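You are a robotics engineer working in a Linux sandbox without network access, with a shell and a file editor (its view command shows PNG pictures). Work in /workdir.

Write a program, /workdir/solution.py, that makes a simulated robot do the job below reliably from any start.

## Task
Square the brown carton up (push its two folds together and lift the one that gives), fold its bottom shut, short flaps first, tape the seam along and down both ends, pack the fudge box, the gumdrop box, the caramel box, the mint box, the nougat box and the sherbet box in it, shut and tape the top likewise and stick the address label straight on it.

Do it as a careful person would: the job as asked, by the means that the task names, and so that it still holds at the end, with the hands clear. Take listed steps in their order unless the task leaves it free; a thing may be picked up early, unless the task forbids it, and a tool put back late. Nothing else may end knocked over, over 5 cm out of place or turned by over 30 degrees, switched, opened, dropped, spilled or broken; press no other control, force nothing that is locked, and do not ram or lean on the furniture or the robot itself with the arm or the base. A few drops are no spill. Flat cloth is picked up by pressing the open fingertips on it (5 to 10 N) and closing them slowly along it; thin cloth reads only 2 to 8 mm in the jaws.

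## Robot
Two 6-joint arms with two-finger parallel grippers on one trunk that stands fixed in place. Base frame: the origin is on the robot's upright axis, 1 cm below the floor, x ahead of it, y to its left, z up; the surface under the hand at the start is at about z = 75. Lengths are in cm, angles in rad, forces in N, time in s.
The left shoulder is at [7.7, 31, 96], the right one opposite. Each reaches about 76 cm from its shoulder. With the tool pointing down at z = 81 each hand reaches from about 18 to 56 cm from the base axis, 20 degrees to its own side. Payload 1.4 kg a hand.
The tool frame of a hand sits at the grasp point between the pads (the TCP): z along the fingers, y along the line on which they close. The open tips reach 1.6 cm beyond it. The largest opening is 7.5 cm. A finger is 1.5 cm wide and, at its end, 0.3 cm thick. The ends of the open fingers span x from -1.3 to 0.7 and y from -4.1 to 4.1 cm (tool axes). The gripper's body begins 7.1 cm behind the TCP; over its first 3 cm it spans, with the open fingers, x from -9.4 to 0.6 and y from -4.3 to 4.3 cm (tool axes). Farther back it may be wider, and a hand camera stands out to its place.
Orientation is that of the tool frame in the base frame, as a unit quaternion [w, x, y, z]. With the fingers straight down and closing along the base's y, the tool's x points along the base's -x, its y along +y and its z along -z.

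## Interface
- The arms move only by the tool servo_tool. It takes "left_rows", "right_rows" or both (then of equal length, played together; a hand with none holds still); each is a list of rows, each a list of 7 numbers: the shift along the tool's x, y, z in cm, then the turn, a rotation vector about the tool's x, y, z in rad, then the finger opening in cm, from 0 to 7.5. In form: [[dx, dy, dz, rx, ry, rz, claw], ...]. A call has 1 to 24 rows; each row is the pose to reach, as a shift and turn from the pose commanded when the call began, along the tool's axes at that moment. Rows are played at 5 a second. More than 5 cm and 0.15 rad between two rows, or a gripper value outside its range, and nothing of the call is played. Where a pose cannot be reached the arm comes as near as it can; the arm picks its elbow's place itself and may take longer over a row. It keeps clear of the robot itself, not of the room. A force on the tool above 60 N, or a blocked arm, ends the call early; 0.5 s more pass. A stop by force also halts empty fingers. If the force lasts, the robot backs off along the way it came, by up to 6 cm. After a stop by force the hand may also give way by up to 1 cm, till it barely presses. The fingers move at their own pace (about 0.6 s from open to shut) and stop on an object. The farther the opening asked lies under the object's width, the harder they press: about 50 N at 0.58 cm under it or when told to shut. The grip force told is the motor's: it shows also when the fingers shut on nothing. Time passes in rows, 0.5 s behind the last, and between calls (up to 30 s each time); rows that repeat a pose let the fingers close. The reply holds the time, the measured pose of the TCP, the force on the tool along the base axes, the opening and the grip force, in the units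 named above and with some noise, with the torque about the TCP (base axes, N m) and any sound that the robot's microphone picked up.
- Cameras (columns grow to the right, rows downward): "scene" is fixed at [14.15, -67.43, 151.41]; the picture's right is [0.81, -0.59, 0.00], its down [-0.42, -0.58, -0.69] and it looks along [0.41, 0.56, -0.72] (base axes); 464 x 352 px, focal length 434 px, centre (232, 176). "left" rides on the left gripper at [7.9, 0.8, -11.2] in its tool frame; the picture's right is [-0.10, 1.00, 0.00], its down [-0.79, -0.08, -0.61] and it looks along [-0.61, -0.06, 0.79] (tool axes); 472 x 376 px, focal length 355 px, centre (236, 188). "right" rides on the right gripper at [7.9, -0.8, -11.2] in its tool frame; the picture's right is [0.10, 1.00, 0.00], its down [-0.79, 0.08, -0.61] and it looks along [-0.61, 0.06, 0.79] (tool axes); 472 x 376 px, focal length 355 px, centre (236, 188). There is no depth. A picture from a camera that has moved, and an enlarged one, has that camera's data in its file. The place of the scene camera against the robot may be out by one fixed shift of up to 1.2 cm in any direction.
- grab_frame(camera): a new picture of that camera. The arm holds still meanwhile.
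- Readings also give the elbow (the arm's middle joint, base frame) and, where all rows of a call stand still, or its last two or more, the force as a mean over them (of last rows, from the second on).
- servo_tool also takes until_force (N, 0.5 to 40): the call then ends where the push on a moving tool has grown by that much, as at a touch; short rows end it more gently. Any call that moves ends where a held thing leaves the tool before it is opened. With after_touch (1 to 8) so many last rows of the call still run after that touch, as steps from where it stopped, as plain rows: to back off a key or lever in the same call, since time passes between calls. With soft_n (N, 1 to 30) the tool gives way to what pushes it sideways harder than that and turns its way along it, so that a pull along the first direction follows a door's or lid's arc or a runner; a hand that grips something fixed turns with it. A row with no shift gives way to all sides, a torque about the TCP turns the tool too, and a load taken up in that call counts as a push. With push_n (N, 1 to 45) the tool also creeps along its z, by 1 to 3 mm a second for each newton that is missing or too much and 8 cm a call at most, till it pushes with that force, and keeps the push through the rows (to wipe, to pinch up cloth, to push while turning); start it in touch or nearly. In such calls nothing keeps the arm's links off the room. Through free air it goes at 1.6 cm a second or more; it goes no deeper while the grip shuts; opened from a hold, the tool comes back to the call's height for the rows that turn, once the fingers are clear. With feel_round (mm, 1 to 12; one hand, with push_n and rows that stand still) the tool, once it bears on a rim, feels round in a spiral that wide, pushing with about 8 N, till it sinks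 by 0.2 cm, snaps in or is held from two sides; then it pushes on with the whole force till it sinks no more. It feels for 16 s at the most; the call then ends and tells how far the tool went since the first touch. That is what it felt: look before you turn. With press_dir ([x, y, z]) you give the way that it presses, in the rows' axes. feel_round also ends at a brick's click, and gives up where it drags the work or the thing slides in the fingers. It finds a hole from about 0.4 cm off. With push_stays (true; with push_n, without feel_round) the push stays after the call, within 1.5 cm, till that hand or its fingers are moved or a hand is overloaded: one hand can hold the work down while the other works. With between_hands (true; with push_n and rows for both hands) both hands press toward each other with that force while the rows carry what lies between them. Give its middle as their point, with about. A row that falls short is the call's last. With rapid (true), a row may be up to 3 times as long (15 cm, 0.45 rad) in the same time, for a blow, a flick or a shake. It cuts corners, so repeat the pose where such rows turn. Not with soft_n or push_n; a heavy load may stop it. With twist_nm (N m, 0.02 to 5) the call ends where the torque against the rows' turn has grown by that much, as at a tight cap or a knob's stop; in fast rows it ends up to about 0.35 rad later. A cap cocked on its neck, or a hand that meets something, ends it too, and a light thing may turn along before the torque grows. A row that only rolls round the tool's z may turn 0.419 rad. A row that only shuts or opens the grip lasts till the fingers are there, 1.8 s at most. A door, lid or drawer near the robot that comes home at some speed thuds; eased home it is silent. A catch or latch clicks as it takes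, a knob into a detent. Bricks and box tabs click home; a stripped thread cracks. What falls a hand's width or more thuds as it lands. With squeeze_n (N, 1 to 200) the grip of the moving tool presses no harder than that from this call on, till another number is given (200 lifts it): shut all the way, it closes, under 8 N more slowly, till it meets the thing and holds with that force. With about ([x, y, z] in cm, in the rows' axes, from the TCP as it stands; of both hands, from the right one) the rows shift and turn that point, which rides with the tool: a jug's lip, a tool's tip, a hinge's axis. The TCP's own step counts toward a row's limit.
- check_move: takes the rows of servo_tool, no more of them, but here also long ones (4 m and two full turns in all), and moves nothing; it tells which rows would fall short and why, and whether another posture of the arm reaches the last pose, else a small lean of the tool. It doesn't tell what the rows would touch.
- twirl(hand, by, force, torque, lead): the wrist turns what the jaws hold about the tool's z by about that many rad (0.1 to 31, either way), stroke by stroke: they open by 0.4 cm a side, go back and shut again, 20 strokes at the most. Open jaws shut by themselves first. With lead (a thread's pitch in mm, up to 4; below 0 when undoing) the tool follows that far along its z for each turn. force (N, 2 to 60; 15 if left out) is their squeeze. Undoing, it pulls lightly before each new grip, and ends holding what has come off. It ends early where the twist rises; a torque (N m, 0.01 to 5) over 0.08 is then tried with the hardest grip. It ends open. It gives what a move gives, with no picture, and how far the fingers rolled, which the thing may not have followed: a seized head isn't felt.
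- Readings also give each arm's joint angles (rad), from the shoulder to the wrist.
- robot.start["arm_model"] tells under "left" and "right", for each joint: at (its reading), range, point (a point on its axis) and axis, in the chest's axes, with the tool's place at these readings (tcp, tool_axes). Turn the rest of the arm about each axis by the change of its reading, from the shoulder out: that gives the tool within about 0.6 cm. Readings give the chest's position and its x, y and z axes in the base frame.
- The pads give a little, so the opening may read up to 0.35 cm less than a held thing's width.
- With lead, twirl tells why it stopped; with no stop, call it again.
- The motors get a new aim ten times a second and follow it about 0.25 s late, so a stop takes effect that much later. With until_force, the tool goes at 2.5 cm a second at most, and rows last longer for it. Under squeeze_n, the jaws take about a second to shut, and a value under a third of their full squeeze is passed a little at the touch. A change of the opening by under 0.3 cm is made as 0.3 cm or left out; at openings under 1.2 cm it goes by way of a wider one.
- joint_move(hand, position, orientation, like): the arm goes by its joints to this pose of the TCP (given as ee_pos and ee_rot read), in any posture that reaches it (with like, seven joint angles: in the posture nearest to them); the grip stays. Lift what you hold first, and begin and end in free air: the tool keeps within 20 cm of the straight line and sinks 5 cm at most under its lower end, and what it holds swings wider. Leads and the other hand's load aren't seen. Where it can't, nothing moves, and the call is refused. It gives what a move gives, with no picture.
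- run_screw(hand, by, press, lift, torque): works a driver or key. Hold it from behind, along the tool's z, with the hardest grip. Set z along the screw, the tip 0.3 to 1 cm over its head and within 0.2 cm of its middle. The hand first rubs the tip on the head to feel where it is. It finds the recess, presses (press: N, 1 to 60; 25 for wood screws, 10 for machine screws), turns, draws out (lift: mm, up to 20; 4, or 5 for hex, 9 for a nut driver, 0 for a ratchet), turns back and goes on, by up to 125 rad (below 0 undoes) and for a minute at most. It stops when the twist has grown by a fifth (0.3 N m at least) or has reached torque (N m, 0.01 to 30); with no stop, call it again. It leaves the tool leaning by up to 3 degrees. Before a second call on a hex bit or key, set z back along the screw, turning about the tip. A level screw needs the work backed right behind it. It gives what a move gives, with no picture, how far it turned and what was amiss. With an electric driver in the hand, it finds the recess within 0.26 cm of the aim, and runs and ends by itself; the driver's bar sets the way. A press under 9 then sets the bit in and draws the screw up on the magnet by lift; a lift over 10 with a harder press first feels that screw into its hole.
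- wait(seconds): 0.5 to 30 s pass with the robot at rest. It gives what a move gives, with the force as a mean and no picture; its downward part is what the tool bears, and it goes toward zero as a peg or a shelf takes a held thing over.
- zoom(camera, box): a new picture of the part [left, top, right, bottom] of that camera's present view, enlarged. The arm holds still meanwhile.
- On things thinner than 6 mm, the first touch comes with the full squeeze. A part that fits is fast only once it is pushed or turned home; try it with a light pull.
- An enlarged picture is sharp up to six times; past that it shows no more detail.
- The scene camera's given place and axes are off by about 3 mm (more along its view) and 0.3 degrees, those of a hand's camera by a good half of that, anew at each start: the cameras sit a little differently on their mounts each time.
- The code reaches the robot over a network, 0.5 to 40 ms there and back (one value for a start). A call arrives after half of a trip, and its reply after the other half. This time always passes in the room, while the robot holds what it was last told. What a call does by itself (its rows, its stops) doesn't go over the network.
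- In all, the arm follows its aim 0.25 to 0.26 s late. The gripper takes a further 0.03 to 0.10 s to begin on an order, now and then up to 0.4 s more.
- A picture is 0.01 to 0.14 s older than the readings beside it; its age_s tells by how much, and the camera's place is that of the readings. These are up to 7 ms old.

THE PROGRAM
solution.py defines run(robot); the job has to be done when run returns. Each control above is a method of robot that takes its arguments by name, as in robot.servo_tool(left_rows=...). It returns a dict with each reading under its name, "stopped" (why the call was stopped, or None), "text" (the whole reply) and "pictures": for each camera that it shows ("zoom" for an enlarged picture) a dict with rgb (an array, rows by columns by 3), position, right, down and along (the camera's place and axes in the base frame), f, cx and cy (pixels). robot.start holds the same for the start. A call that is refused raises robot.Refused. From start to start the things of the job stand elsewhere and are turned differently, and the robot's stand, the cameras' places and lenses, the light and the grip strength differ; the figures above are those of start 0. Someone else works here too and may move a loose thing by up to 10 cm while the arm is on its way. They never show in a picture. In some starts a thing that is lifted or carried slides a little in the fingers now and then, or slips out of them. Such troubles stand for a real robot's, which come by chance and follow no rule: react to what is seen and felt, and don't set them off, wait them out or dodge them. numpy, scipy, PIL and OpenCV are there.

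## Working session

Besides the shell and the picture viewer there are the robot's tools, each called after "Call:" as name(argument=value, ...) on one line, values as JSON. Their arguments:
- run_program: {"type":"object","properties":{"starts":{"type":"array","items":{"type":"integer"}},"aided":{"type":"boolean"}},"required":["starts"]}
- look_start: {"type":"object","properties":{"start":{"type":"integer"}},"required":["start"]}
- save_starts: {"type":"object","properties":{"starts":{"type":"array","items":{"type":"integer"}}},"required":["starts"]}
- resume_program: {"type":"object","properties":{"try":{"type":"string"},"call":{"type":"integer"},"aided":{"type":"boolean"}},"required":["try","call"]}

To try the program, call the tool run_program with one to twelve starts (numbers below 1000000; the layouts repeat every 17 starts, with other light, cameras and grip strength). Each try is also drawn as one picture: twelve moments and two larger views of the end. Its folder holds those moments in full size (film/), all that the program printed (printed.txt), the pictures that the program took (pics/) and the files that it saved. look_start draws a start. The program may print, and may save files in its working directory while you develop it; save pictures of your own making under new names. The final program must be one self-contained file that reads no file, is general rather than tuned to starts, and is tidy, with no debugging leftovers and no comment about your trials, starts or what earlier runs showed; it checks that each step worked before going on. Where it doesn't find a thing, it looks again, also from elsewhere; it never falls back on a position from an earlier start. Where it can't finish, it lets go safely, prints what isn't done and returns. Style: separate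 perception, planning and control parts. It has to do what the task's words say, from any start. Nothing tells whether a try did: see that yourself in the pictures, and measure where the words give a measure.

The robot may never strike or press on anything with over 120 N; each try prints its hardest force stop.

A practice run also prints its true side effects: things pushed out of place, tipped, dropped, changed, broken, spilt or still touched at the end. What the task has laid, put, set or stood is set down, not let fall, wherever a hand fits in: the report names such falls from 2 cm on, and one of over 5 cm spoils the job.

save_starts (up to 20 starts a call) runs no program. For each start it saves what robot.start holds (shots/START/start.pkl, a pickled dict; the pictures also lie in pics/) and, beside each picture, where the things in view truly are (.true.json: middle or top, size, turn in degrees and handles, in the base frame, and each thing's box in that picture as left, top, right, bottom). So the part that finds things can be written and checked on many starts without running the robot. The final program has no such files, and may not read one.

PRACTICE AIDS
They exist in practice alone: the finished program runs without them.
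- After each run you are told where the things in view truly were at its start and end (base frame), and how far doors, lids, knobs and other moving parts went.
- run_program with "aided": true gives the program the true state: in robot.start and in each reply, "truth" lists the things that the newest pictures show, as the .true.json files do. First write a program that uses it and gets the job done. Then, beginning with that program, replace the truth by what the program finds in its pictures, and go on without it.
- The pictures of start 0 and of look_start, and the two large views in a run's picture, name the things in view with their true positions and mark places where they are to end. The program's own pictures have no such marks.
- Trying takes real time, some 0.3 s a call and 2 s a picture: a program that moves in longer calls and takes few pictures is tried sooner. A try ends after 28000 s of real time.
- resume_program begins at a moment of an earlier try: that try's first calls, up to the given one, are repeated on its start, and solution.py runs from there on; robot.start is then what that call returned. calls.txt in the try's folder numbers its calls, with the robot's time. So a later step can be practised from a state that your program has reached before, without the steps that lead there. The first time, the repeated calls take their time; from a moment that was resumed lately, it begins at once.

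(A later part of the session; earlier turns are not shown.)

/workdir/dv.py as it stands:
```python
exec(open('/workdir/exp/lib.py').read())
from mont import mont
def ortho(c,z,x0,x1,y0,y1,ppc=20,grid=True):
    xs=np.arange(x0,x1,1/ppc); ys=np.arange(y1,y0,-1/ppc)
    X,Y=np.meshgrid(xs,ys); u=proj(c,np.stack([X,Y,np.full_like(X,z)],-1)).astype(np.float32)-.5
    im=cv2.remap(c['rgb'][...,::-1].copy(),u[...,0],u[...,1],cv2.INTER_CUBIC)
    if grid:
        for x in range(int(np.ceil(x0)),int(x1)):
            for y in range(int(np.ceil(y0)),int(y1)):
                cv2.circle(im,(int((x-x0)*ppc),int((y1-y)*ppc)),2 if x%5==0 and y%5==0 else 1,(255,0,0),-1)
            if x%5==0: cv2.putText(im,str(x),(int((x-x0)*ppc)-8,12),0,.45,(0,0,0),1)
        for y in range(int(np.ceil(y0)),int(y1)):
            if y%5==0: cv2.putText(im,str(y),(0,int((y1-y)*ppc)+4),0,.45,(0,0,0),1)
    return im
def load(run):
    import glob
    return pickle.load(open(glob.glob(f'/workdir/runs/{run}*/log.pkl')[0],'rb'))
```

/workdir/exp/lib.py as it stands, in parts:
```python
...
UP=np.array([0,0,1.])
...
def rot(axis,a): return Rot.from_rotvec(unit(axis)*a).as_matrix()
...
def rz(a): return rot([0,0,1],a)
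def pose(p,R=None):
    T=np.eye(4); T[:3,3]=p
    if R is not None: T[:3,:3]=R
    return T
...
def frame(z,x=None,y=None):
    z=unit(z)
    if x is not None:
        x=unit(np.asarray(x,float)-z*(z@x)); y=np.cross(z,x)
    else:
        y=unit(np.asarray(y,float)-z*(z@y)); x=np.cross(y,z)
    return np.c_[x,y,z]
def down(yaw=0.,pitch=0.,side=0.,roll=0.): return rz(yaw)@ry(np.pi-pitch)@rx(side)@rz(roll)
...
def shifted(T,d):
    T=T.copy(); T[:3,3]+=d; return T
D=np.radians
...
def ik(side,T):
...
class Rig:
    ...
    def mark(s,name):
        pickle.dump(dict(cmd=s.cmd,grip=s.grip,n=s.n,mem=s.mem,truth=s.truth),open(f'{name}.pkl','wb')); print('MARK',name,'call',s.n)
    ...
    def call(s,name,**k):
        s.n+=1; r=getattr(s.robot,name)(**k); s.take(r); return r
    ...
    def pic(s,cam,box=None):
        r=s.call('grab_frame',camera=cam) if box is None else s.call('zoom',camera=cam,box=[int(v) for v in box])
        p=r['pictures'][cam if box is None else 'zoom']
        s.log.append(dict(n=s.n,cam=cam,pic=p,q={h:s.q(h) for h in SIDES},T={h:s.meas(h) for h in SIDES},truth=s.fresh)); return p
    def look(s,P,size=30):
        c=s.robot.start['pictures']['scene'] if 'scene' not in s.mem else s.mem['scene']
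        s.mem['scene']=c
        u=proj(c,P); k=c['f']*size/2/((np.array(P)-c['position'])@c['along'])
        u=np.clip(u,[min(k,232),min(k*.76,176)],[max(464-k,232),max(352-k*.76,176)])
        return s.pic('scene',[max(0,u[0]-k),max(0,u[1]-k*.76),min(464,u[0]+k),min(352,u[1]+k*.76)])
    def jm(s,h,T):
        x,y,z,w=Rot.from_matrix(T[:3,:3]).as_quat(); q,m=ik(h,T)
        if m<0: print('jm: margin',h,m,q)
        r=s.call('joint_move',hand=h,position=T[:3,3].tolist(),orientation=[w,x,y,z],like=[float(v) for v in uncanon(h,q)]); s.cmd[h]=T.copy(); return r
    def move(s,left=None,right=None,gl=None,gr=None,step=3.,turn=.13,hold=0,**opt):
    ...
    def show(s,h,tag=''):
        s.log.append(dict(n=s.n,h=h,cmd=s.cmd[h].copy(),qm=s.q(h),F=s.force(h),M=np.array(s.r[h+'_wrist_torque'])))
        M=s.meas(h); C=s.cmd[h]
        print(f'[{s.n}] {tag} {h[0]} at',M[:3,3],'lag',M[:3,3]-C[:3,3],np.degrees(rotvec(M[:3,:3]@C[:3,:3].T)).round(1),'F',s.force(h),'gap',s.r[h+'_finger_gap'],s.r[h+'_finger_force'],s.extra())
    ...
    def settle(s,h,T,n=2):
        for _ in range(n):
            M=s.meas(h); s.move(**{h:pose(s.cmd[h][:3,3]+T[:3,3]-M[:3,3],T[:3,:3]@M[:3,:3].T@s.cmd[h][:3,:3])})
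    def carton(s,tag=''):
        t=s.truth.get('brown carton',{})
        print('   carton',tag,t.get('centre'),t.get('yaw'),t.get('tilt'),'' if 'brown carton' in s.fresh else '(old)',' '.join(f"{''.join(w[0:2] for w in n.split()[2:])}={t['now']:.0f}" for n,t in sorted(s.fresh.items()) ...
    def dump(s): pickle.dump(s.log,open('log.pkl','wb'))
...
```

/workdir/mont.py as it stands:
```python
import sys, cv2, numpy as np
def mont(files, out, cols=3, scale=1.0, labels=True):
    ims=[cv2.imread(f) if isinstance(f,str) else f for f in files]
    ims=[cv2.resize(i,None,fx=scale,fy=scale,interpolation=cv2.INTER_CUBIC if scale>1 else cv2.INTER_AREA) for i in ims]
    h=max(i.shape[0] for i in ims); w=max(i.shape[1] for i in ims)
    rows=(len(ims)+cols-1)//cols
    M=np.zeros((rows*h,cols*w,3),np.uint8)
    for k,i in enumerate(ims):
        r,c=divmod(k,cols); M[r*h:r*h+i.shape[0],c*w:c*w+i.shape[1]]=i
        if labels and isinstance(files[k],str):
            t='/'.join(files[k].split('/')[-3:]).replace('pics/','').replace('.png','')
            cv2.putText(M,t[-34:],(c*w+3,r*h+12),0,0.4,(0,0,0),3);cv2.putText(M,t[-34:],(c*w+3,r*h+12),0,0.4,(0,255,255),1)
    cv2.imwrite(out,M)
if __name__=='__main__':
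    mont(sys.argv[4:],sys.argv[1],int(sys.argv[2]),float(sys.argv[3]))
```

Call:
resume_program(try="010_start13", call=21, aided=true)

```text
start 13: the program ran to its end; ended at 43 s after 10 calls; force stops 0; side effects: none; picture: runs/011_start13/film.png
truly, at the start (base frame, cm): brown carton middle [40.6, -4.5, 73.3], turned -95.0 degrees; fudge box middle [58.2, 24.9, 74.7], turned 73.0 degrees; brown carton inside top [36.2, -4.1, 81.9], turned -95.0 degrees; gumdrop box middle [30.4, 27.7, 74.4], turned 48.0 degrees; caramel box middle [35.7, 16.3, 74.6], turned -63.0 degrees; mint box middle [46.1, 28.1, 74.2], turned 93.0 degrees; nougat box middle [65.1, 12.2, 74.4], turned 136.0 degrees; sherbet box middle [58.8, -7.6, 74.5], turned -169.0 degrees; address label middle [55.5, -41.4, 80.6], turned -95.0 degrees; brown carton left bottom flap middle [32.0, -0.2, 74.0], turned to 0.0 degrees (shut 90.0, open 0.0); brown carton left wall middle [40.9, -1.0, 74.0], turned to 2.0 degrees (shut 90.0, open 0.0); brown carton front bottom flap middle [31.3, -3.7, 73.3], turned to 0.0 degrees (shut 90.0, open 0.0); brown carton back bottom flap middle [29.8, -20.6, 74.2], turned to 0.0 degrees (shut 90.0, open 0.0); brown carton left top flap middle [49.9, -1.7, 74.0], turned to 0.0 degrees (shut 90.0, open 0.0); brown carton right bottom flap middle [29.9, -24.1, 73.6], turned to -0.0 degrees (shut 90.0, open 0.0); brown carton back wall middle [39.2, -21.4, 74.2], turned to 178.0 degrees (shut 90.0, open 0.0)
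truly, at the end (base frame, cm): brown carton middle [40.5, -3.2, 73.3], turned -96.0 degrees; fudge box middle [58.2, 24.9, 74.7], turned 73.0 degrees; brown carton inside top [36.0, -2.7, 81.9], turned -96.0 degrees; gumdrop box middle [30.4, 27.7, 74.4], turned 48.0 degrees; caramel box middle [35.7, 16.3, 74.6], turned -63.0 degrees; mint box middle [46.1, 28.1, 74.2], turned 93.0 degrees; nougat box middle [65.1, 12.2, 74.4], turned 136.0 degrees; sherbet box middle [58.8, -7.6, 74.5], turned -169.0 degrees; address label middle [55.5, -41.4, 80.6], turned -95.0 degrees; brown carton back wall middle [39.9, -8.6, 89.7], turned to 108.7 degrees (shut 90.0, open 0.0); brown carton right wall middle [38.8, -18.0, 81.5], turned to 71.3 degrees (shut 90.0, open 0.0); brown carton back top flap middle [49.2, -9.7, 89.7], turned to -0.0 degrees (shut 90.0, open 0.0); brown carton back bottom flap middle [30.6, -7.6, 89.7], turned to -0.0 degrees (shut 90.0, open 0.0); brown carton right top flap middle [47.8, -19.0, 81.4], turned to -0.0 degrees (shut 90.0, open 0.0); brown carton right bottom flap middle [29.9, -17.0, 81.4], turned to -0.0 degrees (shut 90.0, open 0.0); brown carton front top flap middle [49.8, -4.3, 73.3], turned to 0.0 degrees (shut 90.0, open 0.0)
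truly, parts that move: brown carton left bottom flap turns from 90 (shut) to 0 (open) degrees: 0 at the start, 0 to 0 on the way, -0 at the end; brown carton left wall turns from 90 (shut) to 0 (open) degrees: 2 at the start, 2 to 86.3 on the way, 85.8 at the end; brown carton front bottom flap turns from 90 (shut) to 0 (open) degrees: 0 at the start, 0 to 0 on the way, 0 at the end; brown carton back bottom flap turns from 90 (shut) to 0 (open) degrees: 0 at the start, 0 to 0 on the way, -0 at the end; brown carton left top flap turns from 90 (shut) to 0 (open) degrees: 0 at the start, 0 to 0 on the way, -0 at the end; brown carton right bottom flap turns from 90 (shut) to 0 (open) degrees: -0 at the start, -0 to -0 on the way, -0 at the end; brown carton back wall turns from 90 (shut) to 0 (open) degrees: 178 at the start, 45 to 178 on the way, 108.7 at the end; brown carton front top flap turns from 90 (shut) to 0 (open) degrees: 0 at the start, 0 to 0 on the way, 0 at the end
   carton 135 [40.6, -3.4, 73.3] -96.0 0  babofl=-0 bawa=45 frbofl=0 frtofl=0 ribofl=-0 ritofl=-0 riwa=135
   carton back [40.5, -3.2, 73.3] -96.0 0  babofl=-0 batofl=-0 bawa=81 frbofl=0 ribofl=-0 ritofl=-0 riwa=99
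   carton free [40.5, -3.2, 73.3] -96.0 0  babofl=-0 batofl=-0 bawa=107 frtofl=0 ribofl=-0 ritofl=-0 riwa=73
   carton wait [40.5, -3.2, 73.3] -96.0 0  babofl=-0 batofl=-0 bawa=109 frtofl=0 ribofl=-0 ritofl=-0 riwa=71
   carton wait [40.5, -3.2, 73.3] -96.0 0  babofl=-0 batofl=-0 bawa=109 frtofl=0 ribofl=-0 ritofl=-0 riwa=71
   carton wait [40.5, -3.2, 73.3] -96.0 0  babofl=-0 batofl=-0 bawa=109 frtofl=0 ribofl=-0 ritofl=-0 riwa=71
MARK m3 call 31
```

```bash
cd /workdir
cat > exp/e3.py <<'E'
def run(robot):
    g=Rig(robot,'/workdir/runs/010_start13/m2.pkl')
    zt=73.1; a=D(-96); ex=np.array([np.cos(a),np.sin(a),0]); ef=np.cross(UP,ex)
    c=np.array([40.5,-4.,zt]); A=c-12*ex; H=c+12*ex; yaw=a+np.pi/2
    def tip(p,lean,pitch=D(15)):  # lean>0: tip points toward +ex
        R=rot(ef,-lean)@down(yaw,pitch); return pose(p,R)@pose([0.3,0,-1.6])
    g.move(left=shifted(g.cmd['left'],[0,6,6])); g.jm('left',pose([30,35,98],down())); g.pic('scene')
    B=lambda th,up=0:tip(H+(17*np.cos(D(th))+.6)*ex+(17*np.sin(D(th))-2+up)*UP,D(22))
    top=lambda th,up=0:tip(H+(17*np.cos(D(th))-2.5)*ex+(17*np.sin(D(th))+.6+up)*UP,D(10))
    g.move(right=[B(t) for t in range(100,141,10)],step=1.5)
    for w in (5,25,0.5):
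        g.call('wait',seconds=w); g.carton('135')
        g.move(right=[B(t,1) for t in range(130,89,-10)]+[B(80,4)],step=1.5)
        g.call('wait',seconds=2); g.carton(f'free after {w}')
        if w==.5: break
        th=g.truth['brown carton right wall']['now']
        g.move(right=[top(th,4),top(th,-1)],step=1.5)
        g.move(right=[top(t,-1) for t in np.linspace(th,137,8)],step=1.5)
    g.mark('m3')
    # flap: back bottom flap
    th=D(g.truth['brown carton right wall']['now']); c=np.array(g.truth['brown carton']['centre']); K=c+17*np.cos(th)*ex+(17*np.sin(th)+.15)*UP-5.05*ef
    g.jm('left',tip(K+5*ef-5*ex+4*UP,0,D(25))); g.move(left=tip(K+5*ef-5*ex-.8*UP,0,D(25)),step=1); g.show('left'); g.carton()
    F=lambda b,r=5.5:tip(K+4*ex+r*(-np.cos(D(b))*ef-np.sin(D(b))*UP)+.5*(np.cos(D(b))*UP-np.sin(D(b))*ef),D(-10),D(min(60,b*.5)))
    g.move(right=F(-40),step=2)
    for mx in (45,90,135):
        g.move(right=[F(b) for b in range(-10,mx+1,15)]+[F(mx)],step=1.5); g.show('right',mx); g.carton(); g.look(c+8*UP,50)
        g.move(right=[F(b) for b in range(mx,-31,-15)],step=1.5); g.call('wait',seconds=1); g.carton('released')
    g.dump()
E
./mk exp/e3.py
```

```text
(no output)
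```

Call:
resume_program(try="010_start13", call=21, aided=true)

```text
start 13: the program crashed; ended at 87 s after 18 calls; force stops 0; side effects: none; picture: runs/012_start13/film.png
truly, at the start (base frame, cm): brown carton middle [40.6, -4.5, 73.3], turned -95.0 degrees; fudge box middle [58.2, 24.9, 74.7], turned 73.0 degrees; brown carton inside top [36.2, -4.1, 81.9], turned -95.0 degrees; gumdrop box middle [30.4, 27.7, 74.4], turned 48.0 degrees; caramel box middle [35.7, 16.3, 74.6], turned -63.0 degrees; mint box middle [46.1, 28.1, 74.2], turned 93.0 degrees; nougat box middle [65.1, 12.2, 74.4], turned 136.0 degrees; sherbet box middle [58.8, -7.6, 74.5], turned -169.0 degrees; address label middle [55.5, -41.4, 80.6], turned -95.0 degrees; brown carton left bottom flap middle [32.0, -0.2, 74.0], turned to 0.0 degrees (shut 90.0, open 0.0); brown carton left wall middle [40.9, -1.0, 74.0], turned to 2.0 degrees (shut 90.0, open 0.0); brown carton front bottom flap middle [31.3, -3.7, 73.3], turned to 0.0 degrees (shut 90.0, open 0.0); brown carton back bottom flap middle [29.8, -20.6, 74.2], turned to 0.0 degrees (shut 90.0, open 0.0); brown carton left top flap middle [49.9, -1.7, 74.0], turned to 0.0 degrees (shut 90.0, open 0.0); brown carton right bottom flap middle [29.9, -24.1, 73.6], turned to -0.0 degrees (shut 90.0, open 0.0); brown carton back wall middle [39.2, -21.4, 74.2], turned to 178.0 degrees (shut 90.0, open 0.0)
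truly, at the end (base frame, cm): brown carton middle [38.3, -19.1, 73.3], turned -96.0 degrees; brown carton inside top [33.9, -18.6, 81.9], turned -96.0 degrees; gumdrop box middle [30.4, 27.7, 74.4], turned 48.0 degrees; caramel box middle [35.7, 16.3, 74.6], turned -63.0 degrees; mint box middle [46.1, 28.1, 74.2], turned 93.0 degrees; nougat box middle [65.1, 12.2, 74.4], turned 136.0 degrees; sherbet box middle [58.8, -7.6, 74.5], turned -169.0 degrees; address label middle [55.5, -41.4, 80.6], turned -95.0 degrees; brown carton back wall middle [38.4, -18.0, 90.6], turned to 86.4 degrees (shut 90.0, open 0.0); brown carton back bottom flap middle [29.1, -17.0, 90.6], turned to -0.0 degrees (shut 90.0, open 0.0); brown carton back top flap middle [47.8, -19.0, 90.6], turned to 0.0 degrees (shut 90.0, open 0.0); brown carton left wall middle [39.7, -6.4, 81.9], turned to 93.6 degrees (shut 90.0, open 0.0); brown carton right wall middle [37.1, -30.7, 82.0], turned to 93.6 degrees (shut 90.0, open 0.0); brown carton left bottom flap middle [30.7, -5.5, 81.9], turned to -0.0 degrees (shut 90.0, open 0.0); brown carton right bottom flap middle [28.1, -29.7, 81.9], turned to -0.0 degrees (shut 90.0, open 0.0); brown carton right top flap middle [46.0, -31.6, 81.9], turned to -0.0 degrees (shut 90.0, open 0.0)
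truly, parts that move: brown carton left bottom flap turns from 90 (shut) to 0 (open) degrees: 0 at the start, 0 to 0 on the way, -0 at the end; brown carton left wall turns from 90 (shut) to 0 (open) degrees: 2 at the start, 2 to 135 on the way, 93.6 at the end; brown carton front bottom flap turns from 90 (shut) to 0 (open) degrees: 0 at the start, 0 to 0 on the way, 0 at the end; brown carton back bottom flap turns from 90 (shut) to 0 (open) degrees: 0 at the start, 0 to 0 on the way, -0 at the end; brown carton left top flap turns from 90 (shut) to 0 (open) degrees: 0 at the start, 0 to 0 on the way, 0 at the end; brown carton right bottom flap turns from 90 (shut) to 0 (open) degrees: -0 at the start, -0 to -0 on the way, -0 at the end; brown carton back wall turns from 90 (shut) to 0 (open) degrees: 178 at the start, 45 to 178 on the way, 86.4 at the end; brown carton right wall turns from 90 (shut) to 0 (open) degrees: 86.3 at the start, 85.9 to 135 on the way, 93.6 at the end
   carton 135 [40.5, -3.9, 73.3] -96.0 0  babofl=-0 batofl=-0 bawa=45 frbofl=0 lebofl=-0 lewa=135 ribofl=-0 ritofl=-0 riwa=135
   carton free after 5 [40.4, -3.8, 73.3] -96.0 0  babofl=-0 batofl=-0 bawa=90 frbofl=0 lebofl=-0 lewa=90 ribofl=-0 ritofl=-0 riwa=90
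   carton 135 [40.4, -3.8, 73.3] -96.0 0  babofl=-0 batofl=0 bawa=45 frbofl=0 lebofl=-0 lewa=135 ribofl=-0 ritofl=-0 riwa=135
   carton free after 25 [39.3, -10.1, 73.3] -96.0 0  babofl=-0 batofl=0 bawa=86 frbofl=0 lebofl=-0 lewa=94 ribofl=-0 ritofl=-0 riwa=94
   carton 135 [39.3, -10.1, 73.3] -96.0 0  babofl=-0 batofl=0 bawa=45 frbofl=0 lebofl=-0 lewa=135 ribofl=-0 ritofl=-0 riwa=135
   carton free after 0.5 [38.3, -19.1, 73.3] -96.0 0  babofl=-0 batofl=0 bawa=86 frbofl=0 lebofl=-0 lewa=94 ribofl=-0 ritofl=-0 riwa=94
MARK m3 call 38
jm: margin left -0.1393228073392386 [-0.97  1.11  0.24  1.5  -0.33 -0.82]
Traceback (most recent call last):
  File "solution.py", line 182, in run
    g.jm('left',tip(K+5*ef-5*ex+4*UP,0,D(25))); g.move(left=tip(K+5*ef-5*ex-.8*UP,0,D(25)),step=1); g.show('left'); g.carton()
    ~~~~^^^^^^^^^^^^^^^^^^^^^^^^^^^^^^^^^^^^^^
  File "solution.py", line 91, in jm
    r=s.call('joint_move',hand=h,position=T[:3,3].tolist(),orientation=[w,x,y,z],like=[float(v) for v in uncanon(h,q)]); s.cmd[h]=T.copy(); return r
  File "solution.py", line 73, in call
    s.n+=1; r=getattr(s.robot,name)(**k); s.take(r); return r
              ~~~~~~~~~~~~~~~~~~~~~^^^^^
Refused: it found no way there; nothing moved
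```

```bash
cd /workdir; head -12 runs/012_start13/printed.txt | cut -c1-190;  python3 mont.py tmp/a.png 3 1 $(ls runs/012_start13/pics/*_zoom.png | tail -3)
```

```text
   carton 135 [40.5, -3.9, 73.3] -96.0 0  babofl=-0 batofl=-0 bawa=45 frbofl=0 lebofl=-0 lewa=135 ribofl=-0 ritofl=-0 riwa=135
   carton free after 5 [40.4, -3.8, 73.3] -96.0 0  babofl=-0 batofl=-0 bawa=90 frbofl=0 lebofl=-0 lewa=90 ribofl=-0 ritofl=-0 riwa=90
   carton 135 [40.4, -3.8, 73.3] -96.0 0  babofl=-0 batofl=0 bawa=45 frbofl=0 lebofl=-0 lewa=135 ribofl=-0 ritofl=-0 riwa=135
   carton free after 25 [39.3, -10.1, 73.3] -96.0 0  babofl=-0 batofl=0 bawa=86 frbofl=0 lebofl=-0 lewa=94 ribofl=-0 ritofl=-0 riwa=94
   carton 135 [39.3, -10.1, 73.3] -96.0 0  babofl=-0 batofl=0 bawa=45 frbofl=0 lebofl=-0 lewa=135 ribofl=-0 ritofl=-0 riwa=135
   carton free after 0.5 [38.3, -19.1, 73.3] -96.0 0  babofl=-0 batofl=0 bawa=86 frbofl=0 lebofl=-0 lewa=94 ribofl=-0 ritofl=-0 riwa=94
MARK m3 call 38
jm: margin left -0.1393228073392386 [-0.97  1.11  0.24  1.5  -0.33 -0.82]
Traceback (most recent call last):
```

View /workdir/tmp/a.png

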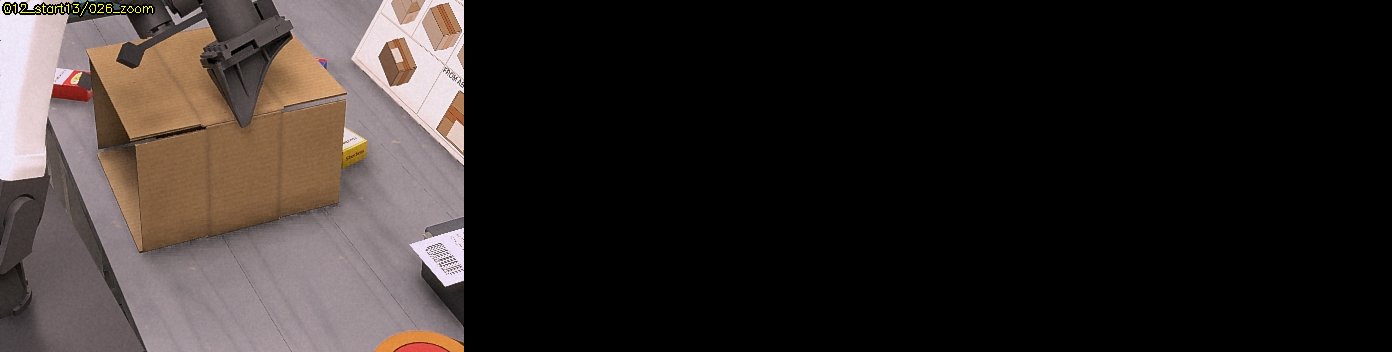

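```bash
cd /workdir
cat > tmp/s1.py <<'E'
import sys; sys.path.insert(0,'/workdir')
from dv import *
ROLLER=np.array([28.9,-3.3,0])
def grasp(rev,p,gx=9.5):
    # tool in gun frame (gun z = up when lying, origin mid tape width)
    z=np.array([np.sin(p),0,-np.cos(p)]); x=np.array([np.cos(p),0,np.sin(p)])*(1 if rev else -1)
    return pose([gx,0,-.5],frame(z,x=x))
def gun(P,t,gam):
    # t travel dir; gam: angle of gun +x in plane (right=-t, up)
    x=-t*np.cos(gam)+UP*np.sin(gam); y=t*np.sin(gam)+UP*np.cos(gam)
    R=np.c_[x,y,np.cross(x,y)]; return pose(P-R@ROLLER,R)
if __name__=='__main__':
  for rev,p in [(0,30),(0,45),(1,0),(1,25)]:
    G=grasp(rev,D(p)); res=[]
    for az in range(0,360,15):
        t=np.array([np.cos(D(az)),np.sin(D(az)),0])
        for cx in (30,36,42,48):
            for cy in (-20,-10,0,10):
                w=9
                for top in (85.5,93.5):
                    c=np.array([cx,cy,top])
                    for s,dz,gs in [(-13.6,-4.5,(-85,-100)),(-13,1.2,(-85,-100)),(0,1.2,(-50,-70,-90)),(13,1.2,(-30,-45)),(13.6,-5,(-30,-45)),(13.6,-5,(-62,))]:
                        w=min(w,max(ik('right',gun(c+s*t+dz*UP,t,D(g))@G)[1] for g in gs))
                if w>0.05: res.append((az,cx,cy,round(float(w),2)))
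    print('rev',rev,'p',p,len(res))
    for az in sorted({r[0] for r in res}): print('  ',az,' '.join(f'({r[1]},{r[2]}){r[3]}' for r in res if r[0]==az))
E
python3 tmp/s1.py
```

```text
rev 0 p 30 0
rev 0 p 45 0
rev 1 p 0 71
   60 (42,-20)0.1
   75 (36,-10)0.07 (42,-20)0.12 (48,-20)0.3
   90 (36,-20)0.12 (36,-10)0.08 (42,-20)0.28 (42,-10)0.23 (48,-20)0.47 (48,-10)0.35
   105 (30,-20)0.19 (30,0)0.13 (36,-20)0.31 (36,-10)0.2 (36,0)0.27 (42,-20)0.36 (42,-10)0.41 (42,0)0.35 (48,-20)0.41 (48,-10)0.54 (48,0)0.19
   120 (30,-20)0.2 (30,-10)0.24 (30,0)0.22 (30,10)0.18 (36,-20)0.21 (36,-10)0.38 (36,0)0.43 (36,10)0.19 (42,-20)0.23 (42,-10)0.39 (42,0)0.54 (42,10)0.14 (48,-20)0.26 (48,-10)0.43 (48,0)0.6
   135 (30,-10)0.26 (30,0)0.43 (30,10)0.54 (36,-10)0.24 (36,0)0.42 (36,10)0.57 (42,-20)0.07 (42,-10)0.25 (42,0)0.43 (42,10)0.64 (48,-20)0.16 (48,-10)0.27 (48,0)0.45 (48,10)0.7
   150 (30,-10)0.08 (30,0)0.28 (30,10)0.47 (36,-10)0.08 (36,0)0.27 (36,10)0.46 (42,-10)0.12 (42,0)0.27 (42,10)0.46 (48,-10)0.18 (48,0)0.29 (48,10)0.48
   165 (30,0)0.17 (30,10)0.31 (36,0)0.17 (36,10)0.29 (42,0)0.18 (42,10)0.3 (48,0)0.19
   180 (30,10)0.19 (36,10)0.19
rev 1 p 25 44
   105 (30,-20)0.08 (36,-20)0.32 (42,-20)0.4 (48,-20)0.5
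   120 (30,-20)0.28 (30,-10)0.29 (36,-20)0.38 (36,-10)0.37 (42,-20)0.52 (42,-10)0.47 (48,-20)0.66 (48,-10)0.58
   135 (30,-20)0.3 (30,-10)0.34 (30,0)0.38 (36,-20)0.44 (36,-10)0.46 (36,0)0.48 (42,-20)0.46 (42,-10)0.61 (42,0)0.59 (48,-20)0.24 (48,-10)0.39 (48,0)0.33
   150 (30,-20)0.29 (30,-10)0.41 (30,0)0.49 (30,10)0.53 (36,-20)0.27 (36,-10)0.5 (36,0)0.62 (36,10)0.5 (42,-20)0.17 (42,-10)0.38 (42,0)0.35 (42,10)0.11
   165 (30,-10)0.36 (30,0)0.58 (30,10)0.48 (36,-10)0.23 (36,0)0.33 (36,10)0.09
   180 (30,-10)0.13 (30,0)0.28
```

```bash
cd /workdir
cat >> exp/lib.py <<'E'
ROLLER=np.array([29.45,-3.3,0])
def ggrasp(rev,p,gx=9.5,gz=-.8):
    z=np.array([np.sin(p),0,-np.cos(p)]); x=np.array([np.cos(p),0,np.sin(p)])*(1 if rev else -1)
    return pose([gx,0,gz],frame(z,x=x))
def gunpose(P,t,gam):
    x=-t*np.cos(gam)+UP*np.sin(gam); y=t*np.sin(gam)+UP*np.cos(gam)
    R=np.c_[x,y,np.cross(x,y)]; return pose(P-R@ROLLER,R)
def guntruth(g):
    t=g.truth['red tape gun']; return pose(t['centre'],rz(D(t['yaw'])))@pose([-15.35,-1.69,0])
def gunshow(g,tag=''):
    t=g.truth['red tape gun']; print('   gun',tag,t['centre'],t['yaw'],t['tilt'],t['handles'],'' if 'red tape gun' in g.fresh else '(old)')
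E
cat > exp/e4.py <<'E'
def run(robot):
    g=Rig(robot,'/workdir/runs/010_start13/m2.pkl')
    zt=73.1; a=D(-96); ex=np.array([np.cos(a),np.sin(a),0]); ef=np.cross(UP,ex)
    c=np.array([40.5,-4.,zt]); A=c-12*ex; H=c+12*ex; yaw=a+np.pi/2
    def tip(p,lean,pitch=D(15)):  # lean>0: tip points toward +ex
        R=rot(ef,-lean)@down(yaw,pitch); return pose(p,R)@pose([0.3,0,-1.6])
    g.move(left=shifted(g.cmd['left'],[0,6,6])); g.jm('left',pose([30,35,98],down())); g.pic('scene')
    B=lambda th,up=0:tip(H+(17*np.cos(D(th))+.6)*ex+(17*np.sin(D(th))-2+up)*UP,D(22))
    g.move(right=[B(t) for t in range(100,141,10)],step=1.5)
    g.call('wait',seconds=5)
    g.move(right=[B(t,1) for t in range(130,89,-10)]+[B(80,4)],step=1.5); g.carton()
    g.move(gr=7.5)
    g.jm('right',pose([36,-50,97],down(D(-20),D(10)))); g.pic('right'); gunshow(g)
    g.mark('m1')
    W=guntruth(g); G=ggrasp(0,0,10)
    g.jm('right',shifted(W@G,8*UP)); g.settle('right',shifted(W@G,8*UP),1); g.move(right=shifted(g.cmd['right'],-8*UP),step=2); g.show('right','at')
    g.move(gr=0); g.show('right','grip'); g.pic('right'); gunshow(g)
    g.move(right=shifted(g.cmd['right'],6*UP),step=1,hold=3); g.show('right','lift'); g.pic('right'); gunshow(g)
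    g.call('wait',seconds=5); g.show('right','5s'); gunshow(g)
    W2=pose([32.4,-51.7,W[2,3]],rz(D(75)))
    g.move(right=shifted(W2@G,6*UP),step=2,turn=.1); g.show('right','over');gunshow(g)
    g.move(right=shifted(W2@G,-.3*UP),step=1); g.show('right','down'); g.move(gr=6); g.move(right=shifted(g.cmd['right'],12*UP)); g.pic('right'); gunshow(g)
    g.mark('m2')
    W=guntruth(g); G=ggrasp(1,D(15),10)
    g.jm('right',shifted(W@G,12*UP)); g.settle('right',shifted(W@G,12*UP),1); g.move(right=shifted(g.cmd['right'],-12*UP),step=2); g.show('right','at')
    g.move(gr=0); g.show('right','grip'); g.pic('right'); gunshow(g)
    g.move(right=shifted(g.cmd['right'],10*UP),step=1,hold=3); g.show('right','lift'); g.pic('right'); gunshow(g)
    g.mark('m3')
    T=gunpose(c+20*ex+22*UP,-ex,D(-95))@G
    g.move(right=shifted(g.cmd['right'],10*UP))
    g.jm('right',T); g.show('right','hang'); g.pic('right'); gunshow(g); g.look(c+15*ex+25*UP,70)
    g.mark('m4')
    g.dump()
E
./mk exp/e4.py
```

```text
(no output)
```

Call:
resume_program(try="010_start13", call=21, aided=true)

```text
start 13: the program ran to its end; ended at 68 s after 33 calls; force stops 0; side effects: none; picture: runs/013_start13/film.png
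truly, at the start (base frame, cm): brown carton middle [40.6, -4.5, 73.3], turned -95.0 degrees; fudge box middle [58.2, 24.9, 74.7], turned 73.0 degrees; brown carton inside top [36.2, -4.1, 81.9], turned -95.0 degrees; gumdrop box middle [30.4, 27.7, 74.4], turned 48.0 degrees; caramel box middle [35.7, 16.3, 74.6], turned -63.0 degrees; mint box middle [46.1, 28.1, 74.2], turned 93.0 degrees; nougat box middle [65.1, 12.2, 74.4], turned 136.0 degrees; sherbet box middle [58.8, -7.6, 74.5], turned -169.0 degrees; address label middle [55.5, -41.4, 80.6], turned -95.0 degrees; brown carton left bottom flap middle [32.0, -0.2, 74.0], turned to 0.0 degrees (shut 90.0, open 0.0); brown carton left wall middle [40.9, -1.0, 74.0], turned to 2.0 degrees (shut 90.0, open 0.0); brown carton front bottom flap middle [31.3, -3.7, 73.3], turned to 0.0 degrees (shut 90.0, open 0.0); brown carton back bottom flap middle [29.8, -20.6, 74.2], turned to 0.0 degrees (shut 90.0, open 0.0); brown carton left top flap middle [49.9, -1.7, 74.0], turned to 0.0 degrees (shut 90.0, open 0.0); brown carton right bottom flap middle [29.9, -24.1, 73.6], turned to -0.0 degrees (shut 90.0, open 0.0); brown carton back wall middle [39.2, -21.4, 74.2], turned to 178.0 degrees (shut 90.0, open 0.0)
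truly, at the end (base frame, cm): brown carton middle [40.5, -3.5, 73.3], turned -96.0 degrees; gumdrop box middle [30.4, 27.7, 74.4], turned 48.0 degrees; caramel box middle [35.7, 16.3, 74.6], turned -63.0 degrees; nougat box middle [65.1, 12.2, 74.4], turned 136.0 degrees; sherbet box middle [58.8, -7.6, 74.5], turned -169.0 degrees; address label middle [59.1, -29.4, 80.6], turned -145.0 degrees; brown carton left bottom flap middle [32.8, 9.5, 82.0], turned to -0.0 degrees (shut 90.0, open 0.0); brown carton left wall middle [41.8, 8.6, 82.0], turned to 90.0 degrees (shut 90.0, open 0.0); brown carton back wall middle [40.5, -3.5, 90.6], turned to 90.0 degrees (shut 90.0, open 0.0); brown carton right wall middle [39.2, -15.7, 82.0], turned to 90.0 degrees (shut 90.0, open 0.0); brown carton back top flap middle [49.8, -4.5, 90.6], turned to -0.0 degrees (shut 90.0, open 0.0); brown carton right top flap middle [48.1, -16.6, 81.9], turned to -0.0 degrees (shut 90.0, open 0.0); brown carton back bottom flap middle [31.2, -2.5, 90.6], turned to -0.0 degrees (shut 90.0, open 0.0); brown carton right bottom flap middle [30.2, -14.7, 81.9], turned to -0.0 degrees (shut 90.0, open 0.0); red tape gun middle [38.2, -38.2, 76.0], turned 73.0 degrees; label feeder middle [60.6, -31.5, 76.8], turned -145.0 degrees
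truly, parts that move: brown carton left bottom flap turns from 90 (shut) to 0 (open) degrees: 0 at the start, 0 to 0 on the way, -0 at the end; brown carton left wall turns from 90 (shut) to 0 (open) degrees: 2 at the start, 2 to 135 on the way, 90 at the end; brown carton front bottom flap turns from 90 (shut) to 0 (open) degrees: 0 at the start, 0 to 0 on the way, 0 at the end; brown carton back bottom flap turns from 90 (shut) to 0 (open) degrees: 0 at the start, 0 to 0 on the way, -0 at the end; brown carton left top flap turns from 90 (shut) to 0 (open) degrees: 0 at the start, 0 to 0 on the way, 0 at the end; brown carton right bottom flap turns from 90 (shut) to 0 (open) degrees: -0 at the start, -0 to -0 on the way, -0 at the end; brown carton back wall turns from 90 (shut) to 0 (open) degrees: 178 at the start, 45 to 178 on the way, 90 at the end; brown carton right wall turns from 90 (shut) to 0 (open) degrees: 86.3 at the start, 85.8 to 135 on the way, 90 at the end
   carton  [40.5, -3.5, 73.3] -96.0 0  babofl=-0 batofl=-0 bawa=90 frbofl=0 lebofl=-0 lewa=90 ribofl=-0 ritofl=-0 riwa=90
   gun  [38.4, -53.1, 76.0] 5.0 0 [[29.2, -55.6, 76.0]] 
MARK m1 call 30
[33] at r at [ 33.17 -55.6   76.44] lag [ 0.09 -0.02  1.16] [ 0.4 -0.3 -0. ] F [-2.8  0.5  6.1] gap 7.49 0.5 
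[34] grip r at [ 32.78 -55.5   76.23] lag [-0.3   0.08  0.95] [0.3 0.5 0.1] F [-1.6  2.7  5.5] gap 2.2 57.6 
   gun  [38.5, -53.0, 76.0] 4.0 0 [[29.3, -55.4, 76.0]] 
[36] lift r at [ 32.16 -54.86  79.57] lag [-0.92  0.72 -1.71] [1.7 2.5 0.2] F [-0.9 -1.  -5.2] gap 2.2 58.0 
   gun  [37.8, -52.5, 79.0] 4.0 2 [[28.6, -55.0, 79.3]] 
[38] 5s r at [ 32.16 -54.86  79.57] lag [-0.92  0.72 -1.71] [1.7 2.5 0.2] F [ 0.4 -0.6 -5. ] gap 2.2 57.8 
   gun  [37.8, -52.5, 79.0] 4.0 2 [[28.6, -55.0, 79.3]] 
[39] over r at [ 34.72 -42.27  80.89] lag [-0.27 -0.23 -0.31] [-1.4  0.5 -0.9] F [-0.2  1.1 -2.6] gap 2.2 57.8 
   gun  [34.6, -36.2, 79.7] 74.0 10 [[33.8, -45.6, 81.4]] 
[40] down r at [ 36.02 -41.57  76.25] lag [1.03 0.47 1.35] [ 1.9 -2.3 -0. ] F [-1.6 -0.2 11.2] gap 2.2 57.3 
   gun  [36.1, -35.6, 76.0] 75.0 0 [[35.3, -45.1, 76.0]] 
MARK m2 call 43
[46] at r at [ 36.67 -41.6   75.58] lag [ 0.18 -0.23  0.37] [-1.  -0.3  0.5] F [ 0.2 -0.1  2.1] gap 5.98 0.0 
[47] grip r at [ 36.47 -41.46  75.45] lag [-0.02 -0.09  0.24] [-0.6  0.3  0.5] F [ 1.  -1.   1.8] gap 2.2 57.7 
   gun  [36.3, -35.6, 76.0] 76.0 0 [[35.6, -45.1, 76.0]] 
[49] lift r at [ 36.21 -41.82  83.6 ] lag [-0.28 -0.45 -1.61] [-2.1  1.3  0.7] F [ 0.4 -0.2 -5.6] gap 2.2 57.9 
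   gun  [36.0, -36.1, 83.9] 76.0 2 [[35.4, -45.5, 84.2]] 
MARK m3 call 50
STOP 51 stopped in row 4 (right hand): the held thing left the tool; the commanded pose is now the measured one
[52] hang r at [ 38.7  -28.99 114.15] lag [ 0.02 -0.06 -0.04] [ 0.1  0.3 -0.1] F [-0.2  0.1  2.3] gap 0.0 44.7 
   gun  [38.2, -38.2, 76.0] 73.0 0 [[37.0, -47.6, 76.0]] 
MARK m4 call 54
```

```bash
cd /workdir; head -12 runs/013_start13/printed.txt | cut -c1-190;  python3 mont.py tmp/a.png 4 0.8 $(ls runs/013_start13/pics/*.png | tail -8)
```

```text
   carton  [40.5, -3.5, 73.3] -96.0 0  babofl=-0 batofl=-0 bawa=90 frbofl=0 lebofl=-0 lewa=90 ribofl=-0 ritofl=-0 riwa=90
   gun  [38.4, -53.1, 76.0] 5.0 0 [[29.2, -55.6, 76.0]] 
MARK m1 call 30
[33] at r at [ 33.17 -55.6   76.44] lag [ 0.09 -0.02  1.16] [ 0.4 -0.3 -0. ] F [-2.8  0.5  6.1] gap 7.49 0.5 
[34] grip r at [ 32.78 -55.5   76.23] lag [-0.3   0.08  0.95] [0.3 0.5 0.1] F [-1.6  2.7  5.5] gap 2.2 57.6 
   gun  [38.5, -53.0, 76.0] 4.0 0 [[29.3, -55.4, 76.0]] 
[36] lift r at [ 32.16 -54.86  79.57] lag [-0.92  0.72 -1.71] [1.7 2.5 0.2] F [-0.9 -1.  -5.2] gap 2.2 58.0 
   gun  [37.8, -52.5, 79.0] 4.0 2 [[28.6, -55.0, 79.3]] 
[38] 5s r at [ 32.16 -54.86  79.57] lag [-0.92  0.72 -1.71] [1.7 2.5 0.2] F [ 0.4 -0.6 -5. ] gap 2.2 57.8 
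   gun  [37.8, -52.5, 79.0] 4.0 2 [[28.6, -55.0, 79.3]] 
[39] over r at [ 34.72 -42.27  80.89] lag [-0.27 -0.23 -0.31] [-1.4  0.5 -0.9] F [-0.2  1.1 -2.6] gap 2.2 57.8 
   gun  [34.6, -36.2, 79.7] 74.0 10 [[33.8, -45.6, 81.4]] 
```

View /workdir/tmp/a.png

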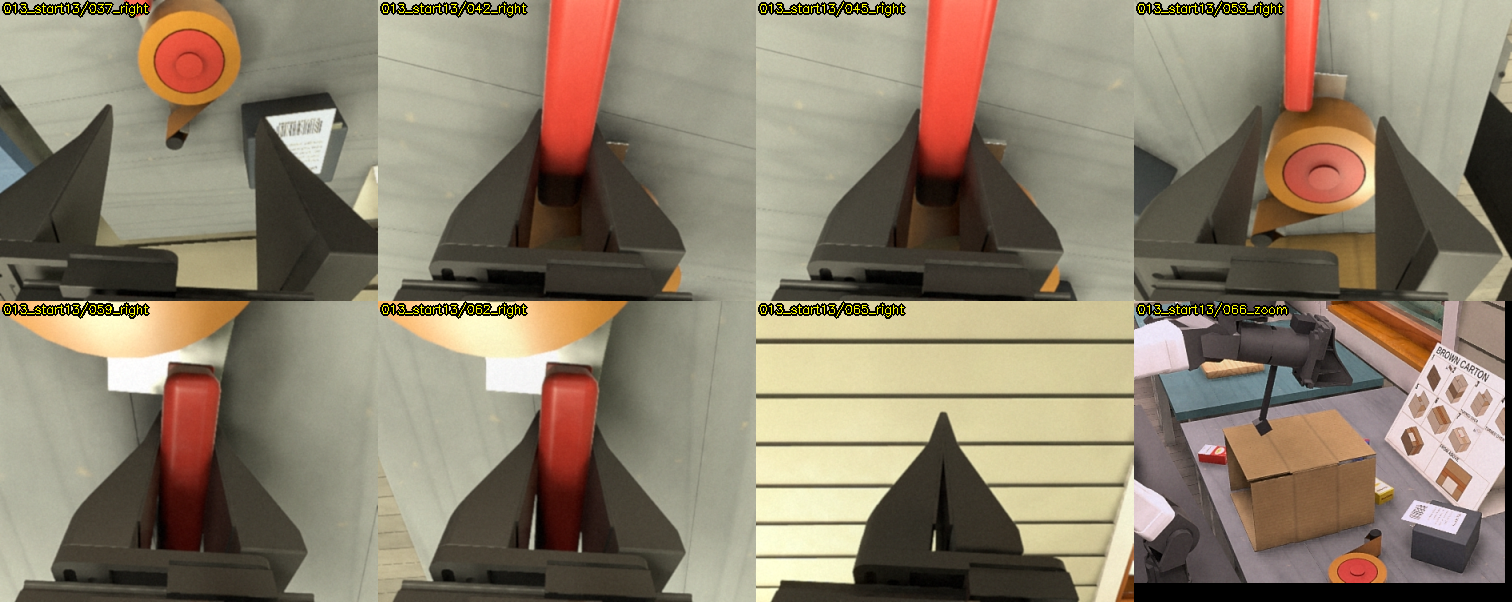

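```bash
cd /workdir
cat > exp/e4.py <<'E'
def run(robot):
    g=Rig(robot,'/workdir/runs/013_start13/m3.pkl')
    zt=73.1; a=D(-96); ex=np.array([np.cos(a),np.sin(a),0]); ef=np.cross(UP,ex)
    c=np.array([40.5,-3.5,zt]); G=ggrasp(1,D(15),10)
    T=gunpose(c+20*ex+22*UP,-ex,D(-95))@G
    for i in range(5):
        g.move(right=shifted(g.cmd['right'],2*UP),step=1); g.show('right'); gunshow(g)
    g.jm('right',T); g.show('right','hang'); g.pic('right'); gunshow(g); g.look(c+15*ex+25*UP,70)
    g.mark('m4')
    g.dump()
E
./mk exp/e4.py
```

```text
(no output)
```

Call:
resume_program(try="013_start13", call=29, aided=true)

```text
start 13: the program ran to its end; ended at 44 s after 8 calls; force stops 0; side effects: none; picture: runs/014_start13/film.png
truly, at the start (base frame, cm): brown carton middle [40.6, -4.5, 73.3], turned -95.0 degrees; fudge box middle [58.2, 24.9, 74.7], turned 73.0 degrees; brown carton inside top [36.2, -4.1, 81.9], turned -95.0 degrees; gumdrop box middle [30.4, 27.7, 74.4], turned 48.0 degrees; caramel box middle [35.7, 16.3, 74.6], turned -63.0 degrees; mint box middle [46.1, 28.1, 74.2], turned 93.0 degrees; nougat box middle [65.1, 12.2, 74.4], turned 136.0 degrees; sherbet box middle [58.8, -7.6, 74.5], turned -169.0 degrees; address label middle [55.5, -41.4, 80.6], turned -95.0 degrees; brown carton left bottom flap middle [32.0, -0.2, 74.0], turned to 0.0 degrees (shut 90.0, open 0.0); brown carton left wall middle [40.9, -1.0, 74.0], turned to 2.0 degrees (shut 90.0, open 0.0); brown carton front bottom flap middle [31.3, -3.7, 73.3], turned to 0.0 degrees (shut 90.0, open 0.0); brown carton back bottom flap middle [29.8, -20.6, 74.2], turned to 0.0 degrees (shut 90.0, open 0.0); brown carton left top flap middle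 [49.9, -1.7, 74.0], turned to 0.0 degrees (shut 90.0, open 0.0); brown carton right bottom flap middle [29.9, -24.1, 73.6], turned to -0.0 degrees (shut 90.0, open 0.0); brown carton back wall middle [39.2, -21.4, 74.2], turned to 178.0 degrees (shut 90.0, open 0.0)
truly, at the end (base frame, cm): brown carton middle [40.5, -3.5, 73.3], turned -96.0 degrees; gumdrop box middle [30.4, 27.7, 74.4], turned 48.0 degrees; caramel box middle [35.7, 16.3, 74.6], turned -63.0 degrees; nougat box middle [65.1, 12.2, 74.4], turned 136.0 degrees; sherbet box middle [58.8, -7.6, 74.5], turned -169.0 degrees; address label middle [55.5, -41.4, 80.6], turned -95.0 degrees; brown carton left bottom flap middle [32.8, 9.5, 82.0], turned to -0.0 degrees (shut 90.0, open 0.0); brown carton left wall middle [41.8, 8.6, 82.0], turned to 90.0 degrees (shut 90.0, open 0.0); brown carton back wall middle [40.5, -3.5, 90.6], turned to 90.0 degrees (shut 90.0, open 0.0); brown carton right wall middle [39.2, -15.7, 82.0], turned to 90.0 degrees (shut 90.0, open 0.0); brown carton back top flap middle [49.8, -4.5, 90.6], turned to -0.0 degrees (shut 90.0, open 0.0); brown carton right top flap middle [48.1, -16.6, 81.9], turned to -0.0 degrees (shut 90.0, open 0.0); brown carton back bottom flap middle [31.2, -2.5, 90.6], turned to -0.0 degrees (shut 90.0, open 0.0); brown carton right bottom flap middle [30.2, -14.7, 81.9], turned to -0.0 degrees (shut 90.0, open 0.0); label feeder middle [58.1, -41.6, 76.8], turned -95.0 degrees; brown carton front bottom flap middle [31.2, -2.5, 73.3], turned to 0.0 degrees (shut 90.0, open 0.0)
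truly, parts that move: brown carton left bottom flap turns from 90 (shut) to 0 (open) degrees: 0 at the start, 0 to 0 on the way, -0 at the end; brown carton left wall turns from 90 (shut) to 0 (open) degrees: 2 at the start, 2 to 135 on the way, 90 at the end; brown carton front bottom flap turns from 90 (shut) to 0 (open) degrees: 0 at the start, 0 to 0 on the way, 0 at the end; brown carton back bottom flap turns from 90 (shut) to 0 (open) degrees: 0 at the start, 0 to 0 on the way, -0 at the end; brown carton left top flap turns from 90 (shut) to 0 (open) degrees: 0 at the start, 0 to 0 on the way, 0 at the end; brown carton right bottom flap turns from 90 (shut) to 0 (open) degrees: -0 at the start, -0 to -0 on the way, -0 at the end; brown carton back wall turns from 90 (shut) to 0 (open) degrees: 178 at the start, 45 to 178 on the way, 90 at the end; brown carton right wall turns from 90 (shut) to 0 (open) degrees: 86.3 at the start, 85.8 to 135 on the way, 90 at the end
[51]  r at [ 35.27 -49.56  98.06] lag [-1.22 -8.19 10.85] [-23.5 -12.6  84.3] F [-1.   1.6 -2.6] gap 0.0 40.5 
   gun  [38.4, -53.1, 76.0] 5.0 0 [[29.2, -55.6, 76.0]] 
[52]  r at [ 34.48 -49.35  99.88] lag [-2.01 -7.98 10.67] [-23.7 -12.5  84. ] F [ 0.5 -0.4 -0.8] gap 0.0 41.1 
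   gun  [38.4, -53.1, 76.0] 5.0 0 [[29.2, -55.6, 76.0]] 
[53]  r at [ 33.79 -49.07 101.82] lag [-2.7  -7.7  10.61] [-23.7 -12.5  84. ] F [ 1.1 -0.5 -0.9] gap 0.0 40.5 
   gun  [38.4, -53.1, 76.0] 5.0 0 [[29.2, -55.6, 76.0]] 
[54]  r at [ 32.88 -48.78 103.57] lag [-3.61 -7.41 10.36] [-23.8 -12.4  83.9] F [ 0.9  0.8 -0.8] gap 0.0 41.4 
   gun  [38.4, -53.1, 76.0] 5.0 0 [[29.2, -55.6, 76.0]] 
[55]  r at [ 32.08 -48.47 105.45] lag [-4.41 -7.1  10.24] [-23.8 -12.4  83.9] F [ 0.3  0.9 -1.5] gap 0.0 41.0 
   gun  [38.4, -53.1, 76.0] 5.0 0 [[29.2, -55.6, 76.0]] 
[56] hang r at [ 38.77 -28.42 114.25] lag [0.09 0.01 0.06] [-0.2  0.2  0.3] F [ 0.6 -0.2  2.1] gap 0.0 41.0 
   gun  [38.4, -53.1, 76.0] 5.0 0 [[29.2, -55.6, 76.0]] (old)
MARK m4 call 58
```

```bash
cd /workdir; cat runs/013_start13/calls.txt | sed -n '18,24p;46,60p' | tr '\n' ';'
```

```text
18 18.6 s servo_tool;19 19.5 s servo_tool;20 20.7 s servo_tool;21 20.7 s zoom;22 21.9 s servo_tool;23 23.0 s joint_move;24 23.1 s grab_frame;46 61.5 s servo_tool;47 62.7 s servo_tool;48 62.7 s grab_frame;49 65.8 s servo_tool;50 65.9 s grab_frame;51 67.0 s servo_tool;52 68.4 s joint_move;53 68.4 s grab_frame;54 68.5 s zoom;
```

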